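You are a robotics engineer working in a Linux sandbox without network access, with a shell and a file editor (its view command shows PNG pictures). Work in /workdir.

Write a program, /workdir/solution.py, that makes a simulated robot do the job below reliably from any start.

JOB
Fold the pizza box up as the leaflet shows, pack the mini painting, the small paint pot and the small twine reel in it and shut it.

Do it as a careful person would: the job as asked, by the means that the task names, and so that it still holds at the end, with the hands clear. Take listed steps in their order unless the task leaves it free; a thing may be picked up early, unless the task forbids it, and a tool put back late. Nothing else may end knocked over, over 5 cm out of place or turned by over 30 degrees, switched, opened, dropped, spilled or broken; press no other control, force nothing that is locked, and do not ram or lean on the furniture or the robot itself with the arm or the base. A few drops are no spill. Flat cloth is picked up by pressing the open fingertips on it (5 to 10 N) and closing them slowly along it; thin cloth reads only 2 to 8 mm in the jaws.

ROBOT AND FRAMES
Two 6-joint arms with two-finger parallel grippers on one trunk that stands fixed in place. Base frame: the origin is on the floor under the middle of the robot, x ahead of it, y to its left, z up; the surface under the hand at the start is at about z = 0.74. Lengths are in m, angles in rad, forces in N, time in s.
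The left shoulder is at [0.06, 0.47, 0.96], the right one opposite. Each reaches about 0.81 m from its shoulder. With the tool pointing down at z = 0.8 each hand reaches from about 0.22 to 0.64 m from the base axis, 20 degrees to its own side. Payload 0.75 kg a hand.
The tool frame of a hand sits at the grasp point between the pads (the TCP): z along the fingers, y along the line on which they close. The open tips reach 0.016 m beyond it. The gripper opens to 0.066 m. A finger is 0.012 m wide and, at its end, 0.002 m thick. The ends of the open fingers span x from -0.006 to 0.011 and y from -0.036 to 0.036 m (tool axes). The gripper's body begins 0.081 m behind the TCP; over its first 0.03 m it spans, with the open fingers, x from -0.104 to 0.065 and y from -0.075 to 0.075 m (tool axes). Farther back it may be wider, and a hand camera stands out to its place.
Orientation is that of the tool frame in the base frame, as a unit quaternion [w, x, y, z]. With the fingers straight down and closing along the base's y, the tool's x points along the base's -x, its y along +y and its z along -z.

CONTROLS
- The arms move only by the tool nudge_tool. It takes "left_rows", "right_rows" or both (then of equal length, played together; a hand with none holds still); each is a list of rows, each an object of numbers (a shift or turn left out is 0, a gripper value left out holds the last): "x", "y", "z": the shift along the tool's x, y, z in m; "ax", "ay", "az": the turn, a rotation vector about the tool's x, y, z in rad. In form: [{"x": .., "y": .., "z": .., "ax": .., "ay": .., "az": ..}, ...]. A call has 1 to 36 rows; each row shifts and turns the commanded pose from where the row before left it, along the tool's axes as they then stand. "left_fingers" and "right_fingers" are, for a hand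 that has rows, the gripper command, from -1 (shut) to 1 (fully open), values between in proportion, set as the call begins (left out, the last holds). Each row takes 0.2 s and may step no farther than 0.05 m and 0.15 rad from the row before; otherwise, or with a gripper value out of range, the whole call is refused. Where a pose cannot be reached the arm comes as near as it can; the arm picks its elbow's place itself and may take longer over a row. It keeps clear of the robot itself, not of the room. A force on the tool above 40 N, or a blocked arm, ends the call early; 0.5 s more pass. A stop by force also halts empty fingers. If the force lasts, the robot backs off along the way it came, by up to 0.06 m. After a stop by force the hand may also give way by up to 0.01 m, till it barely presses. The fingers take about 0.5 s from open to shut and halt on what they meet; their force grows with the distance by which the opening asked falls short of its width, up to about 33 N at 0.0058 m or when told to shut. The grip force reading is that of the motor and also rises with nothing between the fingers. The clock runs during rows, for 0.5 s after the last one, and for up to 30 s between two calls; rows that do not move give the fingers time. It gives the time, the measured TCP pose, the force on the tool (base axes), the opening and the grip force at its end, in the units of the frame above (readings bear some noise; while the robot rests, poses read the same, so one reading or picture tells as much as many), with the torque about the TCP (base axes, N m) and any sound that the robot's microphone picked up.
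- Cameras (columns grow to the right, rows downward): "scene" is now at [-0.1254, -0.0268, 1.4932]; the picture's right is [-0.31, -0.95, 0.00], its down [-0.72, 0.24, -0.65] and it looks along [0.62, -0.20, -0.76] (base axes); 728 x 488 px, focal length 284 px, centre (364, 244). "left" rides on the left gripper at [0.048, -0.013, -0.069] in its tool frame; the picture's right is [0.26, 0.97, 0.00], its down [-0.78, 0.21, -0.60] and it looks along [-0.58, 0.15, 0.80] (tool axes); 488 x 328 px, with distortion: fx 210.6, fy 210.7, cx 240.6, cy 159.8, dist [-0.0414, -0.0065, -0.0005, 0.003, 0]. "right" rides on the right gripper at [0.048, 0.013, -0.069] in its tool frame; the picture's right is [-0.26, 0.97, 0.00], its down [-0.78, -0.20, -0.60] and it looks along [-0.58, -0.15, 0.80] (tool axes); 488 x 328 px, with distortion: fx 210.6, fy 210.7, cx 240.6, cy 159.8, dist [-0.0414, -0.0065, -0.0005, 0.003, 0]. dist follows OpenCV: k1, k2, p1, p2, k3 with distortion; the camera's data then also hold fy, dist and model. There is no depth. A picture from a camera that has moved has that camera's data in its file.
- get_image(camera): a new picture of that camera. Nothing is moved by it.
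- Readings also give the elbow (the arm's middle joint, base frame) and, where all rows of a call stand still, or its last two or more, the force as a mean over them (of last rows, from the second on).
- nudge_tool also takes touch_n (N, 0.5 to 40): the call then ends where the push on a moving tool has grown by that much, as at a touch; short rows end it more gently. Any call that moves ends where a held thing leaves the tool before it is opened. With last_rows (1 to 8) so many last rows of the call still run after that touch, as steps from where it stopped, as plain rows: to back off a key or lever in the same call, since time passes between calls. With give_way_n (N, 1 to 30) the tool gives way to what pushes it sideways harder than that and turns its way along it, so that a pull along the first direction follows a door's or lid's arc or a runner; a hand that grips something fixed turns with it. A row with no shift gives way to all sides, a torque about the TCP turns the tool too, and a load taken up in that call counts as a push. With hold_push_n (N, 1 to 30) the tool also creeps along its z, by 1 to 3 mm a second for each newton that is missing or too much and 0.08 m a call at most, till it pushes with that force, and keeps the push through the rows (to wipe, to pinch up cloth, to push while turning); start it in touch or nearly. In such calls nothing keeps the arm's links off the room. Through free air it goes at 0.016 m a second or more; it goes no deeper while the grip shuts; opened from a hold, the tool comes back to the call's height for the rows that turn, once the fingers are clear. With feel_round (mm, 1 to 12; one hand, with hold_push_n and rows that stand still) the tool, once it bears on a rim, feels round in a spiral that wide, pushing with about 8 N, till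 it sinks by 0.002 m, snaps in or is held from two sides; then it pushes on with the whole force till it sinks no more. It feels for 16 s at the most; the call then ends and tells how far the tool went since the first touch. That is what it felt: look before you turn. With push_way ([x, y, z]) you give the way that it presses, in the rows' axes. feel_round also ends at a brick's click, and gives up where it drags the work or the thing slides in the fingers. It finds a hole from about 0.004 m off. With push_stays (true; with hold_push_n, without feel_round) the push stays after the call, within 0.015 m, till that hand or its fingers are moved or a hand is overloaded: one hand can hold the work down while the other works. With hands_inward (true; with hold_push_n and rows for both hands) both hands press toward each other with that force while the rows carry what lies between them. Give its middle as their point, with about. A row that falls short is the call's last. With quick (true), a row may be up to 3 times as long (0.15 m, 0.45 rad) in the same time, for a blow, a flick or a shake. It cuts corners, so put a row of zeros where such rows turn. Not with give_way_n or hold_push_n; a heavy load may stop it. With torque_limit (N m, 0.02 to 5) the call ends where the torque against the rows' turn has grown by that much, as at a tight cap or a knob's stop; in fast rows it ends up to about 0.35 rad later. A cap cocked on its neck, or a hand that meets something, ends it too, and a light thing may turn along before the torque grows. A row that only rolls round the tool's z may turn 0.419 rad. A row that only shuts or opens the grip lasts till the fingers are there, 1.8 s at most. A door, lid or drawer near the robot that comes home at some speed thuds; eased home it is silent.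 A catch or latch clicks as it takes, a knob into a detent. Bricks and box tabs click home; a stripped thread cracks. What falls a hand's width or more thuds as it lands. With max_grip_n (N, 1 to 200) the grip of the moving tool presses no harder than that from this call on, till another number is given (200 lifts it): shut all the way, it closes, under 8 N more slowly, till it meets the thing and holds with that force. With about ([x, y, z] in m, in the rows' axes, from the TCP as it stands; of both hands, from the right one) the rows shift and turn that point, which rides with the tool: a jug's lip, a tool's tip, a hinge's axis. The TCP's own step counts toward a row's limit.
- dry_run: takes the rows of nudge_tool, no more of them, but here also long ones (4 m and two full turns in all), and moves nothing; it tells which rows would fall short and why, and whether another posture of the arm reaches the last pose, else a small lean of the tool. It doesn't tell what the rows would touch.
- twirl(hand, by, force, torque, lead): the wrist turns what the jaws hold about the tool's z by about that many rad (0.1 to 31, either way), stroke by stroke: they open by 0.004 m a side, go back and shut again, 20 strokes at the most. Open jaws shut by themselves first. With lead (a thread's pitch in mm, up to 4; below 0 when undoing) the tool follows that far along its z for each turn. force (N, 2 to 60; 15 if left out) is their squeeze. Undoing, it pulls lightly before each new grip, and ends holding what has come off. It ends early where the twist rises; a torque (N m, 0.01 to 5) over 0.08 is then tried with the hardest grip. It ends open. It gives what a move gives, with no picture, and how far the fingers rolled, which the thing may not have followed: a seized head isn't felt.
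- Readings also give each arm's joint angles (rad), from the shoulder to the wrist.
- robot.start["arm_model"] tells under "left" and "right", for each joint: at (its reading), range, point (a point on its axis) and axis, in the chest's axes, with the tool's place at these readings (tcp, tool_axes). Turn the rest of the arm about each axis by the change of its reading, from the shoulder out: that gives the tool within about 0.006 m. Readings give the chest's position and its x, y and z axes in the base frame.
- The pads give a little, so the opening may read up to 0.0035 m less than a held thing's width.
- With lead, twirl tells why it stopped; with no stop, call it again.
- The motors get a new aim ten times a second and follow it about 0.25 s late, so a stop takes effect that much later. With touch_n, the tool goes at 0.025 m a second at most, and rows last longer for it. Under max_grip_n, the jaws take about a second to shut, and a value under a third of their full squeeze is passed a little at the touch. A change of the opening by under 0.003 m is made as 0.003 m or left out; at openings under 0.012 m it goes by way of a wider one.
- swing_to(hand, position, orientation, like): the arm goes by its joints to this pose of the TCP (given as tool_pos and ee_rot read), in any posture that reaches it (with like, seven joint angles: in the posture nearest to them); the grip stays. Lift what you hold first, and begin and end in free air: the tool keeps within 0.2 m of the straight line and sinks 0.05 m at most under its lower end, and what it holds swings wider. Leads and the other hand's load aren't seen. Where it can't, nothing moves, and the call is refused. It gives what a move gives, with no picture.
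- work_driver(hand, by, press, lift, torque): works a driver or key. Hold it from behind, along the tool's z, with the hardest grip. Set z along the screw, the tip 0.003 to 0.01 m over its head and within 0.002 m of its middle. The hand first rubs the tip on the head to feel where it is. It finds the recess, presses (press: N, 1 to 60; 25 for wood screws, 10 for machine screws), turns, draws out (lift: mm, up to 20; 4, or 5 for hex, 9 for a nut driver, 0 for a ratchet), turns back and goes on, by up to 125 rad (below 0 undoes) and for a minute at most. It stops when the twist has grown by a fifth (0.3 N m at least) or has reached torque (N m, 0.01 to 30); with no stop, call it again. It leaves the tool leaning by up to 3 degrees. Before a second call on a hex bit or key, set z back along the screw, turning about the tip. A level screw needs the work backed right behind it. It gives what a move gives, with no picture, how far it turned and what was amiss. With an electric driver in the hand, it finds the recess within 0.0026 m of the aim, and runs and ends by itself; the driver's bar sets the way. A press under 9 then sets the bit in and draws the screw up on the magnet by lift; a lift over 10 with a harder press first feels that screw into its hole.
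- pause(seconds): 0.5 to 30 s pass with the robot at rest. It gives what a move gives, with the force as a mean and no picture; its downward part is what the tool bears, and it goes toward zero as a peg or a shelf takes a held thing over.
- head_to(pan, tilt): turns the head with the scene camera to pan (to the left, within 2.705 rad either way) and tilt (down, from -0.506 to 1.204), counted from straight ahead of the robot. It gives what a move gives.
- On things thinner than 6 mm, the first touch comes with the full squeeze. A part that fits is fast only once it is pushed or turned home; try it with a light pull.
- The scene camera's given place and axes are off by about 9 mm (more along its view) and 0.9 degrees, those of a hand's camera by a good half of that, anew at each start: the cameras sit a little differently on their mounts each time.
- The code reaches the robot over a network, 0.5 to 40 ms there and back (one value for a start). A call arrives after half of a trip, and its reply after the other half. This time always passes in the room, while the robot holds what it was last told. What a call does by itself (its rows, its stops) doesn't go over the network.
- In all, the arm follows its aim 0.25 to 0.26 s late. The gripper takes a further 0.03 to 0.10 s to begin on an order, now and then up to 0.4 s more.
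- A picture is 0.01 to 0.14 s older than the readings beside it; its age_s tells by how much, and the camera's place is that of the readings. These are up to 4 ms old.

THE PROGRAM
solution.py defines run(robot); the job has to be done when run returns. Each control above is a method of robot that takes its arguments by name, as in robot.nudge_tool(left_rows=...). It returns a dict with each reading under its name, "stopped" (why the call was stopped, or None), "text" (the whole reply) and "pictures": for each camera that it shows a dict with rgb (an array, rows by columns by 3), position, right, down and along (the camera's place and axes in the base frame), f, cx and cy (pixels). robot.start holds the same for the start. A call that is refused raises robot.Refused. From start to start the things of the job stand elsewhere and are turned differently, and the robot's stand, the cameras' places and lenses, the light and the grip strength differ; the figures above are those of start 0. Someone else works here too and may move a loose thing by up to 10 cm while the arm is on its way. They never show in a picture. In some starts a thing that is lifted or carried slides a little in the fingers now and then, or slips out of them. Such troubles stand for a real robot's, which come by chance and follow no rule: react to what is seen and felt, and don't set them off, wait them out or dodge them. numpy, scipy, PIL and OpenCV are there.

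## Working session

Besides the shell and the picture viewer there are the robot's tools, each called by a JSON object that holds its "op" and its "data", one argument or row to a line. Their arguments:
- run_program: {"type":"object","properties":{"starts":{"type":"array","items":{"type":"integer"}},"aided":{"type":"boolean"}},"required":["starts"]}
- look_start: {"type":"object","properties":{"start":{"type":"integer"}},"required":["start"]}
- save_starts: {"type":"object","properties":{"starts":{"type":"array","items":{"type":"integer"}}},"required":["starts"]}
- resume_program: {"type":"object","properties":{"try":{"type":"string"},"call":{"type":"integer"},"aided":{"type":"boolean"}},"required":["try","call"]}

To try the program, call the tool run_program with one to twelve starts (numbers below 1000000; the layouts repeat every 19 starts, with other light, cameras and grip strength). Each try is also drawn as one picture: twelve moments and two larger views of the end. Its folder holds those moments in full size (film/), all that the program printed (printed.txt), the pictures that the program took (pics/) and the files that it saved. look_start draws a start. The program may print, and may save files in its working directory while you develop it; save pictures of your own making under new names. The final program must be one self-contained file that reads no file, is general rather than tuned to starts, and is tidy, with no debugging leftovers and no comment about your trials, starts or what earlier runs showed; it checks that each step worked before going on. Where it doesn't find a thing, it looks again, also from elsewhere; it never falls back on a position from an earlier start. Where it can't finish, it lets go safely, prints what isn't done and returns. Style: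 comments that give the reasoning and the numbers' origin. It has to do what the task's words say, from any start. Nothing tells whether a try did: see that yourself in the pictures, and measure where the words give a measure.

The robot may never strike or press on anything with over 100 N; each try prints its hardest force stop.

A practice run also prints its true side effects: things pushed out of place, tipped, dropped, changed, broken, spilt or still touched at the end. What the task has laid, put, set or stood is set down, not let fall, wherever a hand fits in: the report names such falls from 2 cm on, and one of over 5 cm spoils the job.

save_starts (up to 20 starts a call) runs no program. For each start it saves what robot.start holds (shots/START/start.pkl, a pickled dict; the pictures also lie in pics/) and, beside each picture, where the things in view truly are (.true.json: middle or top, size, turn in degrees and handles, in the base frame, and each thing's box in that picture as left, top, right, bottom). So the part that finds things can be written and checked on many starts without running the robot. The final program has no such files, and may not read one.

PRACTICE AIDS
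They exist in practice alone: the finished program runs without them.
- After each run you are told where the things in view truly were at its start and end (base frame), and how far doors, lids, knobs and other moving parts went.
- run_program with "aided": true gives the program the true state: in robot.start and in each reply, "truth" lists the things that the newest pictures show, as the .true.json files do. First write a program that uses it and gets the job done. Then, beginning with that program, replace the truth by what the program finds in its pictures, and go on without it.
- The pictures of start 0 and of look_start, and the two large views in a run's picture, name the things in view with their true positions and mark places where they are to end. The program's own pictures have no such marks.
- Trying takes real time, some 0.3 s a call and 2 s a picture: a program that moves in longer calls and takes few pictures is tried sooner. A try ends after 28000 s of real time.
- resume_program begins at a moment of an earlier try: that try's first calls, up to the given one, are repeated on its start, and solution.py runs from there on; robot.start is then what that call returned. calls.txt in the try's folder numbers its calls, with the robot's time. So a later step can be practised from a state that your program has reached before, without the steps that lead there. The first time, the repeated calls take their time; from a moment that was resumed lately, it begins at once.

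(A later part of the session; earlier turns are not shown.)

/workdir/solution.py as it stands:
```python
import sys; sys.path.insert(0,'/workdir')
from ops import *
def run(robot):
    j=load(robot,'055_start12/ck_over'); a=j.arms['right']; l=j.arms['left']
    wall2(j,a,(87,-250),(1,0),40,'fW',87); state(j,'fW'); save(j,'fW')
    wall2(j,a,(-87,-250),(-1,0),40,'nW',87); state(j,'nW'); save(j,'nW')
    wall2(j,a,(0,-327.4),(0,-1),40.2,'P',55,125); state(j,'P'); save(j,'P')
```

```bash
cd /workdir; ls; ls runs | tail -15; cat runs/060_start12/printed.txt | cut -c1-260
```

```text
__pycache__
bl.py
bl2.py
core.py
dev.py
harness.py
mk.py
mont.py
ops.py
pics
rig.py
runs
shots
solution.py
src
start0
t1.py
t2.py
t3.py
t4.py
t5.py
t6.py
t7.py
t8.py
tg.py
tk.py
tmp
tr.py
046_start12
047_start12
048_start12
049_start12
050_start12
051_start12
052_start12
053_start12
054_start12
055_start12
056_start12
057_start12
058_start12
059_start12
060_start12
   down [[66.2, -251.0, 3.7], [130.3, -251.5, 0.5]] w 64.2 [-7. -2. 28.] 0.0 trim 0 
   t-3 [[70.2, -251.2, 3.3], [129.7, -251.6, 0.7]] w 59.5 [-3. -2. 23.] 7.5 trim 0 
   t6 [[65.7, -251.6, 3.2], [123.5, -251.9, 7.9]] w 58.0 [12.  2. 22.] 15.2 trim 0 fW=11
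   t19 [[66.8, -252.4, 3.4], [100.6, -252.2, 13.6]] w 35.3 [ 4.  2. 22.] 0.0 trim 0 fW=9
fW rest 8.9 [ 379. -121.   -2.]
   down [[63.2, -249.0, 3.0], [129.2, -248.8, 2.3]] w 66.0 [ 0.  1. 28.] 0.5 trim 0 
   t-1 [[63.1, -248.8, 3.0], [126.5, -248.6, 1.7]] w 63.5 [-6. -1. 27.] 9.0 trim 0 
fW rest 9.9 [ 378. -121.   -2.]
   down [[64.2, -251.2, 3.2], [130.2, -251.3, 2.2]] w 66.0 [ 0. -0. 29.] 0.2 trim 0 
   t-1 [[64.3, -251.1, 3.1], [124.4, -251.2, 1.5]] w 60.1 [-8. -3. 28.] 8.6 trim 0 
   t6 [[61.2, -251.4, 3.4], [119.9, -251.5, 8.7]] w 58.9 [15.  3. 19.] 16.4 trim 0 fW=20
   t19 [[64.9, -254.2, 4.0], [100.4, -254.1, 15.1]] w 37.2 [ 7.  0. 18.] 12.3 trim 0 fW=26
   t34 [[62.0, -254.1, 4.2], [93.0, -254.6, 24.3]] w 36.9 [ 6. -6. 23.] 11.6 trim 0 fW=41
   t50 [[61.9, -253.5, 4.1], [86.8, -253.8, 31.7]] w 37.2 [ 3. -3. 33.] 13.0 trim 2 fW=56
fW rest 21.7 [ 363. -118.   -4.]
   down [[63.8, -249.2, 2.9], [127.3, -248.9, 2.3]] w 63.5 [-0.  0. 32.] 2.2 trim 1 
   t-1 [[63.8, -249.2, 3.0], [121.1, -248.9, 1.4]] w 57.3 [-0.  0. 29.] 9.2 trim 0 
   t6 [[65.3, -249.6, 3.4], [110.8, -249.7, 7.5]] w 45.6 [12.  2. 18.] 7.5 trim 0 fW=35
   t19 [[63.7, -250.5, 3.6], [95.8, -250.8, 14.0]] w 33.8 [10.  3. 18.] 9.2 trim 0 fW=54
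   t34 [[63.4, -249.0, 4.7], [92.5, -249.8, 23.7]] w 34.7 [ 9. -3. 23.] 11.2 trim 0 fW=54
   t50 [[63.1, -248.7, 5.0], [85.9, -249.3, 30.8]] w 34.4 [ 6. -1. 34.] 12.6 trim 4 fW=70
fW rest 35.1 [ 346. -116.   -6.]
   down [[56.8, -248.9, 2.9], [122.8, -249.0, 2.9]] w 66.0 [-3. -1. 29.] 0.3 trim 0 
   t0 [[56.6, -248.8, 3.2], [115.8, -248.8, 3.2]] w 59.2 [-0. -0. 18.] 4.9 trim 0 
   t0 [[56.6, -248.7, 3.3], [107.1, -248.6, 3.3]] w 50.5 [ 4.  1. 18.] 5.4 trim 0 
   t0 [[56.4, -248.7, 3.1], [101.4, -248.5, 3.3]] w 45.0 [ 4.  2. 18.] 5.7 trim 0 
   t16 [[56.6, -248.5, 3.3], [91.2, -248.5, 13.2]] w 36.0 [ 2.  4. 16.] 1.4 trim 0 
   t32 [[56.8, -247.7, 3.8], [83.7, -248.3, 19.9]] w 31.3 [ 1. -2. 22.] 0.1 trim 0 
   t48 [[57.0, -247.3, 3.9], [74.9, -247.4, 22.8]] w 26.0 [ 2. -0. 32.] 0.0 trim 1 
   t50 [[56.9, -247.4, 4.2], [67.7, -247.4, 16.5]] w 16.4 [ 3. -2. 29.] 0.0 trim 0 
   t50 [[56.8, -247.3, 4.1], [67.6, -247.3, 16.4]] w 16.4 [ 3. -1. 32.] 0.0 trim 2 
fW rest 80.3 [ 346. -116.   -6.]
   down [[44.9, -249.9, 3.0], [110.9, -249.9, 3.3]] w 66.0 [-2. -1. 23.] 1.1 trim 0 
   t0 [[44.8, -249.6, 3.1], [100.0, -249.7, 3.4]] w 55.2 [ 2.  1. 16.] 0.0 trim 0 
   t16 [[44.9, -249.5, 3.7], [86.6, -250.1, 15.8]] w 43.4 [ 5.  5. 12.] 0.0 trim 0 
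   t32 [[45.2, -248.9, 4.1], [75.7, -249.5, 22.7]] w 35.7 [ 5. -2. 18.] 0.0 trim 0 
   t36 [[45.5, -248.6, 4.1], [67.7, -248.8, 19.6]] w 27.0 [ 6. -1. 22.] 0.1 trim 0 
   t36 [[45.2, -248.8, 4.3], [63.0, -248.9, 16.7]] w 21.7 [ 2. -2. 29.] 0.1 trim 0 
   t36 [[45.2, -248.8, 4.4], [62.3, -249.0, 16.3]] w 20.8 [ 7. -3. 28.] 0.2 trim 0 fW=152
   t26 [[43.0, -248.7, 3.5], [61.5, -248.3, 12.3]] w 20.5 [ 4. -4. 16.] 0.1 trim 0 fW=157
   t15 [[42.6, -248.4, 3.3], [63.2, -247.7, 9.0]] w 21.4 [ 0.  1. 21.] 0.1 trim 0 fW=164
   t5 [[43.1, -248.0, 3.7], [63.1, -247.7, 5.4]] w 20.1 [-1. -2. 28.] 2.5 trim 0 fW=172
fW rest 103.1 [ 368. -123.   -4.]
[596] fW | fS=89 nS=90 fBE=91 nBE=90 T=82 fW=103 | ([0.368, -0.123, 0.741], -4.0, 0)
CHECKPOINT fW call 596
   [598] right hand out of reach, approached as far as the arm can: row 6 (row 6: the arm would meet the robot's body; short by 0.011 m and 0.0 rad)
   [599] right hand out of reach, approached as far as the arm can: row 1 (row 1: the arm would meet the robot's body; short by 0.004 m and 0.0 rad)
   down [[-131.3, -250.0, 12.2], [-65.4, -250.1, 15.8]] w 66.0 [2. 0. 4.] 0.0 trim 0 
   t-3 [[-121.2, -248.2, 12.3], [-70.1, -248.3, 15.7]] w 51.2 [ 2.  2. -5.] 0.1 trim 0 
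   t6 [[-101.6, -244.6, 21.4], [-68.7, -244.6, 19.4]] w 32.9 [-6. -2.  2.] 0.0 trim 0 nW=0
nW rest 0.5 [ 368. -123.   -4.]
   down [[-130.9, -249.0, 13.7], [-65.0, -248.6, 17.6]] w 66.0 [-1.  0.  1.] 0.1 trim 0 
   t-3 [[-121.5, -248.3, 13.7], [-70.4, -248.4, 17.1]] w 51.2 [ 3.  2. -3.] 0.1 trim 0 
   t6 [[-101.1, -244.9, 21.4], [-68.0, -245.0, 19.4]] w 33.2 [-5. -2.  2.] 0.0 trim 0 nW=0
nW rest 0.5 [ 368. -123.   -4.]
   down [[-131.2, -249.3, 13.1], [-65.3, -249.0, 16.9]] w 66.0 [2. 1. 2.] 0.0 trim 0 
   t-3 [[-121.9, -249.2, 14.2], [-70.8, -249.1, 17.7]] w 51.2 [ 4.  1. -4.] 0.1 trim 0 
   t6 [[-102.5, -245.0, 20.7], [-69.7, -245.0, 18.7]] w 32.9 [-4. -1.  1.] 0.1 trim 0 nW=0
nW rest 0.5 [ 368. -123.   -4.]
   down [[-129.7, -248.8, 13.4], [-63.8, -248.7, 17.4]] w 66.0 [1. 1. 3.] 0.0 trim 0 
   t-3 [[-121.8, -248.5, 13.8], [-70.7, -248.3, 17.0]] w 51.2 [ 4.  2. -5.] 0.1 trim 0 
   t6 [[-101.6, -244.2, 21.2], [-68.8, -244.2, 19.1]] w 32.9 [-5. -2.  1.] 0.0 trim 0 nW=0
nW rest 0.5 [ 368. -123.   -4.]
   down [[-130.7, -248.9, 13.1], [-64.8, -248.6, 16.9]] w 66.0 [2. 1. 4.] 0.1 trim 0 
   t-3 [[-121.3, -249.1, 14.3], [-70.2, -249.1, 17.8]] w 51.2 [ 4.  2. -5.] 0.0 trim 0 
   t6 [[-101.3, -245.2, 21.2], [-68.1, -245.3, 19.1]] w 33.2 [-3. -2.  2.] 0.1 trim 0 nW=0
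nW rest 0.5 [ 368. -123.   -4.]
   down [[-130.3, -248.9, 13.3], [-64.4, -248.2, 17.3]] w 66.0 [-0.  2.  1.] 0.1 trim 0 
   t-3 [[-121.6, -249.0, 13.3], [-70.5, -248.9, 16.7]] w 51.2 [ 4.  4. -6.] 0.0 trim 0 
   t6 [[-102.4, -245.0, 21.7], [-69.5, -245.0, 19.7]] w 32.9 [-4. -2.  2.] 0.0 trim 0 nW=0
nW rest 0.5 [ 368. -123.   -4.]
   down [[-130.2, -249.2, 13.2], [-64.3, -249.1, 17.1]] w 66.0 [2. 1. 3.] 0.0 trim 0 
   t-3 [[-121.2, -249.3, 13.3], [-70.1, -249.3, 16.7]] w 51.2 [ 5.  2. -5.] 0.0 trim 0 
   t6 [[-100.9, -245.9, 21.0], [-68.1, -245.9, 18.9]] w 32.9 [-6. -2.  2.] 0.1 trim 0 nW=0
nW rest 0.5 [ 368. -123.   -4.]
   down [[-130.6, -248.7, 12.8], [-64.7, -248.2, 16.8]] w 66.0 [0. 2. 2.] 0.1 trim 0 
   t-3 [[-121.4, -249.0, 12.7], [-70.0, -248.9, 16.3]] w 51.5 [ 4.  4. -4.] 0.1 trim 0 
   t6 [[-101.8, -245.1, 20.6], [-68.4, -245.1, 18.4]] w 33.5 [-4. -0.  2.] 0.2 trim 0 nW=0
nW rest 0.5 [ 368. -123.   -4.]
   down [[-130.6, -248.9, 12.8], [-65.0, -248.5, 16.8]] w 65.7 [0. 0. 2.] 0.1 trim 0 
   t-3 [[-121.7, -249.3, 13.2], [-70.6, -249.0, 16.6]] w 51.2 [ 5.  3. -5.] 0.0 trim 0 
   t6 [[-102.5, -246.4, 19.7], [-69.3, -246.3, 17.7]] w 33.2 [-5. -1.  2.] 0.2 trim 0 nW=0
nW rest 0.5 [ 368. -123.   -4.]
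[732] nW | fS=89 nS=90 fBE=91 nBE=90 T=82 fW=103 | ([0.368, -0.123, 0.741], -4.0, 0)
CHECKPOINT nW call 732
   down [[0.7, -300.1, 17.6], [1.3, -365.9, 12.6]] w 66.0 [ 2. -1.  4.] 0.0 trim 0 
   t-3 [[-2.4, -303.8, 14.3], [-1.3, -354.8, 10.2]] w 51.2 [3. 1. 2.] 0.0 trim 0 
   t6 [[-4.0, -298.3, 15.8], [-3.0, -331.1, 18.3]] w 32.9 [-4. -1.  2.] 0.0 trim 0 P=1
P rest 0.6 [ 368. -123.   -4.]
   down [[0.8, -301.3, 16.8], [1.4, -367.1, 11.8]] w 66.0 [1. 0. 1.] 0.0 trim 0 
   t-3 [[-3.5, -305.3, 15.0], [-2.4, -356.6, 10.7]] w 51.5 [-2. -0.  3.] 0.0 trim 0 
   t6 [[-5.6, -300.4, 16.0], [-4.7, -333.8, 18.5]] w 33.5 [-5. -1.  0.] 0.0 trim 0 P=1
P rest 0.6 [ 368. -123.   -4.]
   down [[1.5, -301.3, 16.2], [1.8, -366.8, 11.3]] w 65.7 [ 2. -0.  3.] 0.1 trim 0 
   t-3 [[-0.9, -306.8, 14.7], [-0.1, -357.1, 10.6]] w 50.5 [ 2. -1.  3.] 0.0 trim 0 
   t6 [[-2.8, -299.8, 14.7], [-1.9, -335.3, 17.5]] w 35.7 [-6. -2.  2.] 0.0 trim 0 P=1
P rest 0.6 [ 368. -123.   -4.]
   down [[2.5, -299.6, 15.3], [3.0, -365.1, 10.2]] w 65.7 [ 2. -0.  4.] 0.2 trim 0 
   t-3 [[-0.3, -305.6, 13.3], [0.5, -355.9, 9.4]] w 50.5 [-0. -0.  3.] 0.0 trim 0 
   t6 [[-1.8, -298.2, 15.8], [-0.7, -333.8, 18.5]] w 35.7 [-6. -2.  3.] 0.0 trim 0 P=1
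P rest 0.6 [ 368. -123.   -4.]
   down [[3.3, -302.1, 16.1], [3.9, -367.6, 11.1]] w 65.7 [ 2. -0.  2.] 0.1 trim 0 
   t-3 [[-0.1, -305.8, 13.7], [0.8, -356.1, 9.5]] w 50.5 [2. 0. 1.] 0.0 trim 0 
   t6 [[-0.8, -299.9, 16.0], [0.1, -335.5, 18.7]] w 35.7 [-6. -1.  2.] 0.0 trim 0 P=1
P rest 0.6 [ 368. -123.   -4.]
   down [[1.7, -300.4, 16.3], [2.2, -365.9, 11.2]] w 65.7 [2. 0. 4.] 0.0 trim 0 
   t-3 [[-1.5, -305.8, 13.6], [-0.8, -356.2, 9.7]] w 50.5 [ 2. -0.  1.] 0.0 trim 0 
   t6 [[-3.4, -298.0, 15.4], [-2.4, -333.6, 18.2]] w 35.7 [-3. -2. -0.] 0.0 trim 0 P=1
P rest 0.6 [ 368. -123.   -4.]
   down [[2.8, -301.3, 15.8], [3.2, -366.8, 10.7]] w 65.7 [1. 0. 3.] 0.1 trim 0 
   t-3 [[-0.0, -305.5, 13.9], [0.8, -355.8, 10.0]] w 50.5 [ 0. -1.  2.] 0.1 trim 0 
   t6 [[-0.6, -298.1, 15.5], [0.5, -333.7, 18.3]] w 35.7 [-6. -2.  2.] 0.0 trim 0 P=1
P rest 0.6 [ 368. -123.   -4.]
   down [[4.6, -300.5, 16.3], [5.3, -366.0, 11.2]] w 65.7 [ 2. -0.  3.] 0.1 trim 0 
   t-3 [[0.3, -305.6, 13.9], [1.1, -356.0, 9.9]] w 50.5 [ 2. -0.  2.] 0.1 trim 0 
   t6 [[0.7, -297.8, 16.1], [1.7, -333.4, 18.8]] w 35.7 [-5. -2.  3.] 0.0 trim 0 P=1
P rest 0.6 [ 368. -123.   -4.]
   down [[2.5, -301.6, 16.2], [3.0, -367.1, 11.4]] w 65.7 [2. 0. 4.] 0.0 trim 0 
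   t-3 [[-0.7, -305.7, 14.3], [0.2, -356.1, 10.2]] w 50.5 [3. 0. 2.] 0.1 trim 0 
   t6 [[-1.4, -300.0, 14.5], [-0.5, -335.5, 17.4]] w 35.7 [-5. -2.  3.] 0.0 trim 0 P=1
P rest 0.6 [ 368. -123.   -4.]
[861] P | fS=89 nS=90 fBE=91 nBE=90 fW=103 | ([0.368, -0.123, 0.741], -4.0, 0)
CHECKPOINT P call 861
```

```bash
cd /workdir; wc -l src/*.py ops.py harness.py solution.py; cat src/a_base.py; cat src/b_arm.py
```

```text
  142 src/a_base.py
  253 src/b_arm.py
  265 src/c_blank.py
   72 src/e_job.py
  270 ops.py
   89 harness.py
    7 solution.py
 1098 total
import itertools

import cv2
import numpy as np
from scipy.ndimage import map_coordinates
from scipy.optimize import least_squares
from scipy.spatial.transform import Rotation

MM = 0.001
TABLE = 0.74                    # height of the table top (given)
CARD = 0.003                    # thickness of the card
HANDS = ("left", "right")
UP = np.array([0.0, 0.0, 1.0])


class Stuck(Exception):
    """A step could not be done; the message says which."""


# ---------------------------------------------------------------- geometry

def unit(v):
    v = np.asarray(v, float)
    return v / (np.linalg.norm(v, axis=-1, keepdims=True) + 1e-12)


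def rot(v):
    """Rotation matrix of a rotation vector."""
    return cv2.Rodrigues(np.array(v, float))[0]


def rotvec(R):
    return Rotation.from_matrix(R).as_rotvec()


def rot_z(a):
    c, s = np.cos(a), np.sin(a)
    return np.array([[c, -s, 0], [s, c, 0], [0, 0, 1.0]])


def rot_y(a):
    c, s = np.cos(a), np.sin(a)
    return np.array([[c, 0, s], [0, 1.0, 0], [-s, 0, c]])


def wrap(a):
    return (a + np.pi) % (2 * np.pi) - np.pi


def sind(a):
    return np.sin(np.radians(a))


def cosd(a):
    return np.cos(np.radians(a))


def tool_axes(along, closing):
    """Orientation of a tool whose fingers point `along` and close on `closing`."""
    z = unit(along)
    y = unit(closing - z * np.dot(closing, z))
    return np.column_stack([np.cross(y, z), y, z])


DOWN = tool_axes(-UP, np.array([0.0, 1.0, 0.0]))


# ---------------------------------------------------------------- cameras

class Camera:
    """Pinhole camera with lens distortion; R's columns are right, down and along."""

    def __init__(self, R, t, lens):
        self.R, self.t, self.lens = R, t, lens

    @staticmethod
    def of(picture):
        axes = np.array([picture["right"], picture["down"], picture["along"]], float).T
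        u, _, vt = np.linalg.svd(axes)
        lens = (picture["f"], picture.get("fy", picture["f"]), picture["cx"], picture["cy"],
                *picture.get("dist", np.zeros(5)))
        return Camera(u @ vt, np.array(picture["position"], float), lens)

    def moved(self, x):
        """The camera shifted by x[:3] and turned by the rotation vector x[3:]."""
        return Camera(rot(x[3:]) @ self.R, self.t + x[:3], self.lens)

    def carried(self, p, R):
        """The camera, given in a frame, as seen from outside that frame (p, R)."""
        return Camera(R @ self.R, p + R @ self.t, self.lens)

    def depth(self, points):
        return (points - self.t) @ self.R[:, 2]

    def project(self, points):
        fx, fy, cx, cy, k1, k2, p1, p2, k3 = self.lens
        q = (np.asarray(points, float) - self.t) @ self.R
        z = np.maximum(q[..., 2], 1e-3)
        x, y = q[..., 0] / z, q[..., 1] / z
        r2 = np.minimum(x * x + y * y, 3.0)     # beyond this the lens polynomial folds back
        g = 1 + r2 * (k1 + r2 * (k2 + r2 * k3))
        return np.stack([fx * (x * g + 2 * p1 * x * y + p2 * (r2 + 2 * x * x)) + cx,
                         fy * (y * g + 2 * p2 * x * y + p1 * (r2 + 2 * y * y)) + cy], -1)

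    def rays(self, pixels):
        fx, fy, cx, cy = self.lens[:4]
        K = np.array([[fx, 0, cx], [0, fy, cy], [0, 0, 1.0]])
        pixels = np.asarray(pixels, float).reshape(-1, 1, 2)
        xy = cv2.undistortPoints(pixels, K, np.array(self.lens[4:], float))[:, 0]
        return np.column_stack([xy, np.ones(len(xy))]) @ self.R.T

    def on_level(self, pixels, z):
        """Where the pixels' rays meet the level plane at height z."""
        d = self.rays(pixels)
        return self.t + d * ((z - self.t[2]) / np.minimum(d[:, 2], -1e-3))[:, None]


def level_view(image, camera, xs, ys, z):
    """The picture resampled on the grid xs (rows) by ys (columns) at height z; NaN off the picture."""
    X, Y = np.meshgrid(xs, ys, indexing="ij")
    at = camera.project(np.stack([X, Y, np.full_like(X, z)], -1)).astype(np.float32)
    return cv2.remap(image.astype(np.float32), at[..., 0], at[..., 1], cv2.INTER_LINEAR,
                     borderMode=cv2.BORDER_CONSTANT, borderValue=(np.nan,) * 3)


def profiles(image, at, tangent, normal, steps):
    """Image values across edges: one row an edge point, averaged over 3 px along the edge."""
    xy = at[:, None] + normal[:, None] * steps[None, :, None]
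    return sum(map_coordinates(image, [xy[..., 1] + k * tangent[:, 1:], xy[..., 0] + k * tangent[:, :1]],
                               order=1, mode="nearest") for k in (-1, 0, 1)) / 3


def peaks(score, steps):
    """Place (to a fraction of a step) and height of each row's highest true peak."""
    inner = score[:, 1:-1]
    is_peak = (inner >= score[:, :-2]) & (inner >= score[:, 2:]) & (score[:, :-2] > 0) & (score[:, 2:] > 0)
    heights = np.where(is_peak, inner, 0)
    i = heights.argmax(1) + 1
    rows = np.arange(len(i))
    a, b, c = score[rows, i - 1], score[rows, i], score[rows, i + 1]
    fraction = np.clip(0.5 * (a - c) / np.minimum(a - 2 * b + c, -1e-9), -1, 1)
    return steps[i] + fraction * (steps[1] - steps[0]), heights[rows, i - 1]


# ---------------------------------------------------------------- the arms

# Link lengths and joint ranges, read off robot.start["arm_model"] with all joints turned to 0.
UPPER_ARM = np.array([0.0595, 0.0, 0.3])
FOREARM = 0.3
WRIST_TO_TCP = 0.1997
JOINT_LOW = np.array([-3.054, -1.815, 0.035, -3.054, -1.832, -3.054])
JOINT_HIGH = np.array([3.054, 1.221, 3.106, 3.054, 2.199, 3.054])
STIFFNESS = np.array([50.0, 290.0, 240.0, 78.0, 45.0, 15.0])   # N m/rad, from pressing on the table
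OPEN = 0.066                    # widest opening (given)
TIP = np.array([0.0027, 0.0, 0.017])    # middle of the fingertips in the tool frame

# The three straight edges of a finger's outline in its hand's picture (tool frame, y counted
# from the finger's pad), triangulated from pictures at several openings: the outer edge, the tip
# and the inner edge.
FINGER_EDGES = np.array([[[14.88, 17.51, -20.0], [7.54, 2.41, 15.86]],
                         [[7.54, 0.10, 15.86], [-2.18, 0.10, 15.89]],
                         [[-2.18, 0.10, 15.89], [-14.98, 3.60, -20.0]]]) * MM


def finger_outline(width):
    """Points on both fingers' outlines, their edges' directions and the fingers' sides."""
    points, directions, sides = [], [], []
    for side in (1, -1):
        mirror = np.array([1, side, 1])
        for (a, b), n in zip(FINGER_EDGES, (10, 6, 10)):
            for s in np.linspace(0.15, 0.85, n):
                points.append((a + (b - a) * s) * mirror + [0, side * width / 2, 0])
                directions.append(unit(b - a) * mirror)
                sides.append(side)
    return np.array(points), np.array(directions), np.array(sides)


class Arm:
    """Kinematics of one arm, with the errors of its readings once they have been measured.

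    Joints are counted waist, shoulder, elbow, forearm roll, wrist pitch, tool roll, all
    right-handed (the left arm's readings count its rolls the other way round)."""

    def __init__(self, name, start):
        self.name = name
        self.sign = 1 if name == "right" else -1
        self.shoulder = np.array([0.06, -0.47 * self.sign, 0.96])
        self.offsets = np.zeros(6)      # true joint angles less their readings
        self.mount = np.zeros(6)        # the camera's true place on the hand less the given one
        self.read(start)
        p, R = self.forward(self.joints)
        seen = Camera.of(start["pictures"][name])
        self.given_camera = Camera(R.T @ seen.R, R.T @ (seen.t - p), seen.lens)
        self.aim = self.joints.copy()   # the joint angles last commanded
        self.goal = self.joints.copy()  # the true joint angles last asked for
        self.heading = np.zeros(6)      # the way each joint last turned
        self.lost = False               # after a stop the command is known only roughly

    def read(self, reply):
        j = reply[self.name + "_joint angles"]
        s = self.sign
        self.joints = np.array([s * j[0], j[1], j[3], s * j[4], j[5], s * j[6]])
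        # The position is read five times finer than the joints' rounding gives it: use that.
        missing = np.array(reply[self.name + "_tool_pos"]) - self.forward(self.joints)[0]
        self.joints[:3] += np.linalg.lstsq(self.jacobian(self.joints)[:, :3], missing, rcond=0.05)[0]
        self.width = reply[self.name + "_width"]

    def frames(self, q):
        waist = rot_z(q[0])
        upper = waist @ rot_y(q[1])
        fore = upper @ rot_y(q[2])
        elbow = self.shoulder + upper @ UPPER_ARM
        wrist = elbow + fore[:, 2] * FOREARM
        rolled = fore @ rot_z(q[3])
        hand = rolled @ rot_y(q[4]) @ rot_z(q[5])
        axes = np.array([UP, waist[:, 1], waist[:, 1], fore[:, 2], rolled[:, 1], hand[:, 2]])
        pivots = np.array([self.shoulder, self.shoulder, elbow, wrist, wrist, wrist])
        return wrist + hand[:, 2] * WRIST_TO_TCP, hand, axes, pivots

    def forward(self, q):
        return self.frames(q)[:2]

    def jacobian(self, q, point=np.zeros(3)):
        p, R, axes, pivots = self.frames(q)
        return np.cross(axes, p + R @ point - pivots).T

    def inverse(self, p, R):
        """True joint angles (elbow up, wrist bent down) for a tool pose, or None out of reach."""
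        w = p - R[:, 2] * WRIST_TO_TCP - self.shoulder
        a, b = np.linalg.norm(UPPER_ARM), FOREARM
        cosine = (w @ w - a * a - b * b) / (2 * a * b)
        if abs(cosine) >= 1:
            return None
        bend = np.arccos(cosine)
        crank = np.arctan2(UPPER_ARM[0], UPPER_ARM[2])
        waist = np.arctan2(w[1], w[0])
        shoulder = (np.arctan2(np.hypot(w[0], w[1]), w[2])
                    - np.arctan2(b * np.sin(bend), a + b * np.cos(bend)) - crank)
        elbow = bend + crank
        M = (rot_z(waist) @ rot_y(shoulder + elbow)).T @ R
        return np.array([waist, shoulder, elbow, np.arctan2(M[1, 2], M[0, 2]),
                         np.arccos(np.clip(M[2, 2], -1, 1)), np.arctan2(M[2, 1], -M[2, 0])])

    def ease(self, q):
        """How far (rad) a posture is from the joints' stops, a straight elbow and a straight wrist."""
        if q is None:
            return -1.0
        q = q - self.offsets
        return min((q - JOINT_LOW).min(), (JOINT_HIGH - q).min(), q[2] - 0.45, q[4] - 0.2)

    def pose(self):
        """Where the tool truly is."""
        return self.forward(self.joints + self.offsets)

    def camera(self, joints):
        return self.given_camera.moved(self.mount).carried(*self.forward(joints + self.offsets))

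    def lag(self, q, heading):
        """By how much the command has to lead the joints, as measured over a few hundred moves.

        Friction holds each joint back by a fixed angle; shoulder and elbow also sag and rub
        more the more weight they carry."""
        p, _, _, pivots = self.frames(q)
        out = np.hypot(*(np.array([pivots[2], pivots[3], p]) - self.shoulder)[:, :2].T)
        load = out @ [6.9, 7.8, 3.4]    # N m at the shoulder, from the links' weights
        sag = np.array([0, -0.0028 * load, -0.0053, 0, -0.001, 0])
        rub = np.array([0.0024, 0.0055 + 0.0012 * load, 0.0072, 0.0033, 0.0037, 0.003])
        return sag + rub * heading

    def pressing(self, p, R, point, force, before, most=32):
        """The posture that puts the tool's `point` at p, and the strain that pushes with force.

        The force reading includes the joints' friction, up to 25 N of it, and a call ends at
        40 N. So a hand that bears on something gets only half of its lead for friction, on the
        way from the posture `before`, and the push is cut to what keeps the reading at `most` N."""
        q = self.inverse(p - R @ point, R)
        if q is None:
            raise Stuck("the %s arm does not reach" % self.name)
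        J = self.jacobian(q, point)
        lead = (self.lag(q, self.new_heading(q - before)) - self.lag(q, 0)) / 2
        read = np.linalg.solve(np.vstack([J, self.frames(q)[2].T]).T, STIFFNESS * lead)[:3]
        shares = np.linspace(1, 0.3, 36)
        fits = np.linalg.norm(shares[:, None] * force + read, axis=1) <= most
        force = force * (shares[fits.argmax()] if fits.any() else shares[-1])
        return q, J.T @ force / STIFFNESS - lead

    def new_heading(self, turn):
        return np.where(np.abs(turn) > 0.0008, np.sign(turn), self.heading)


def hand_hull(width):
    """Points on the hand's outside (tool frame), from its given size and from side pictures."""
    points = []
    for z, x0, x1, thick in ((16, -2, 8, 2.4), (-2, -9, 11, 10), (-20, -15, 15, 17.5), (-45, -20, 34, 24),
                             (-75, -20, 34, 24)):
        points += [(x, s * (width / MM / 2 + t), z) for x in (x0, x1) for s in (1, -1) for t in (0, thick)]
    points += itertools.product((-22, 22), (-75, -35, 35, 75), (-81, -111))     # rail
    points += itertools.product((-104, -65), (-25, 25), (-81, -135))            # housing at its back
    points += itertools.product((40, 65), (-25, 25), (-58, -85))                # camera
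    points += itertools.product((-32, 32), (-32, 32), (-150, -190, -230))       # wrist
    return np.array(points) * MM


def between(start, end, step=0.02, turn=0.1):
    """Poses along a straight move, at most `step` m and `turn` rad apart, without the first."""
    (p0, R0), (p1, R1) = start, end
    way = rotvec(R1 @ R0.T)
    n = int(max(1, np.ceil(np.linalg.norm(p1 - p0) / step), np.ceil(np.linalg.norm(way) / turn)))
    return [(p0 + (p1 - p0) * i / n, rot(way * i / n) @ R0) for i in range(1, n + 1)]


class Hands:
    """Moves the true tools, by turning wished poses into rows for nudge_tool."""

    def __init__(self, robot):
        self.robot = robot
        self.arms = {name: Arm(name, robot.start) for name in HANDS}
        self.heard = ""

    def note(self, reply):
        for arm in self.arms.values():
            arm.read(reply)
        self.heard += reply["text"]
        return reply

    def shot(self, name):
        picture = self.robot.get_image(camera=name)["pictures"][name]
        arm = self.arms.get(name)
        return Shot(name, picture, arm.joints.copy(), arm.width) if arm else Shot(name, picture)

    def swing(self, arm, p, R):
        """The one move to an absolute pose: afterwards the commanded pose is known exactly."""
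        x, y, z, w = Rotation.from_matrix(R).as_quat()
        q = arm.inverse(p, R)
        like = [arm.sign * q[0], q[1], 0.0, q[2], arm.sign * q[3], q[4], arm.sign * q[5]]
        self.note(self.robot.swing_to(hand=arm.name, position=p.tolist(), orientation=[w, x, y, z],
                                      like=[float(a) for a in like]))
        arm.aim, arm.goal, arm.lost = q, arm.joints + arm.offsets, False

    def rows(self, arm, postures):
        """Rows that take the true joints through the postures, one list for each posture."""
        p0, R0 = arm.forward(arm.aim)
        groups = []
        for q in postures:
            q, strain = q if isinstance(q, tuple) else (q, np.zeros(6))
            arm.heading = arm.new_heading(q - arm.goal)
            arm.goal = q
            arm.aim = q + strain - arm.offsets + arm.lag(q, arm.heading)
            groups.append([])
            for p, R in between((p0, R0), arm.forward(arm.aim), 0.048, 0.145):
                values = np.r_[R0.T @ (p - p0), rotvec(R0.T @ R)]
                groups[-1].append(dict(zip(("x", "y", "z", "ax", "ay", "az"), values.tolist())))
                p0, R0 = p, R
        return groups

    def play(self, postures, widths=None, **options):
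        """Plays {arm: true postures} together, in step; widths are openings set at the start."""
        groups = {arm: self.rows(arm, qs) for arm, qs in postures.items()}
        rows = {arm: [] for arm in groups}
        for together in itertools.zip_longest(*groups.values(), fillvalue=[]):
            n = max(len(group) for group in together)
            for arm, group in zip(groups, together):
                rows[arm] += group + [{}] * (n - len(group))
        count = len(next(iter(rows.values())))
        fingers = {arm.name + "_fingers": float(np.clip(2 * w / OPEN - 1, -1, 1))
                   for arm, w in (widths or {}).items()}
        for first in range(0, count, 36):
            part = {arm.name + "_rows": r[first:first + 36] for arm, r in rows.items()}
            reply = self.note(self.robot.nudge_tool(**part, **fingers, **options))
            if reply["stopped"]:
                for arm in self.arms.values():      # a stop resets both hands' commands
                    arm.aim, arm.goal = arm.joints.copy(), arm.joints + arm.offsets
                    arm.heading, arm.lost = np.zeros(6), True
                return False
        return True

    def postures(self, arm, poses, step=0.02, turn=0.1):
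        """True postures along straight moves through the poses."""
        path, last = [], arm.forward(arm.goal)
        for pose in poses:
            path += between(last, pose, step, turn)
            last = pose
        postures = [arm.inverse(*pose) for pose in path]
        if any(q is None for q in postures):
            raise Stuck("the %s arm does not reach" % arm.name)
        return postures

    def move(self, arm, poses, width=None, step=0.02, turn=0.1, **options):
        """Straight moves through the poses, `step` m and `turn` rad a row."""
        widths = None if width is None else {arm: width}
        return self.play({arm: self.postures(arm, poses, step, turn)}, widths, **options)

    def grip(self, arm, width, **options):
        """Sets the opening and gives the fingers the second that they may need."""
        return self.play({arm: [arm.goal] * 3}, {arm: width}, **options)
```

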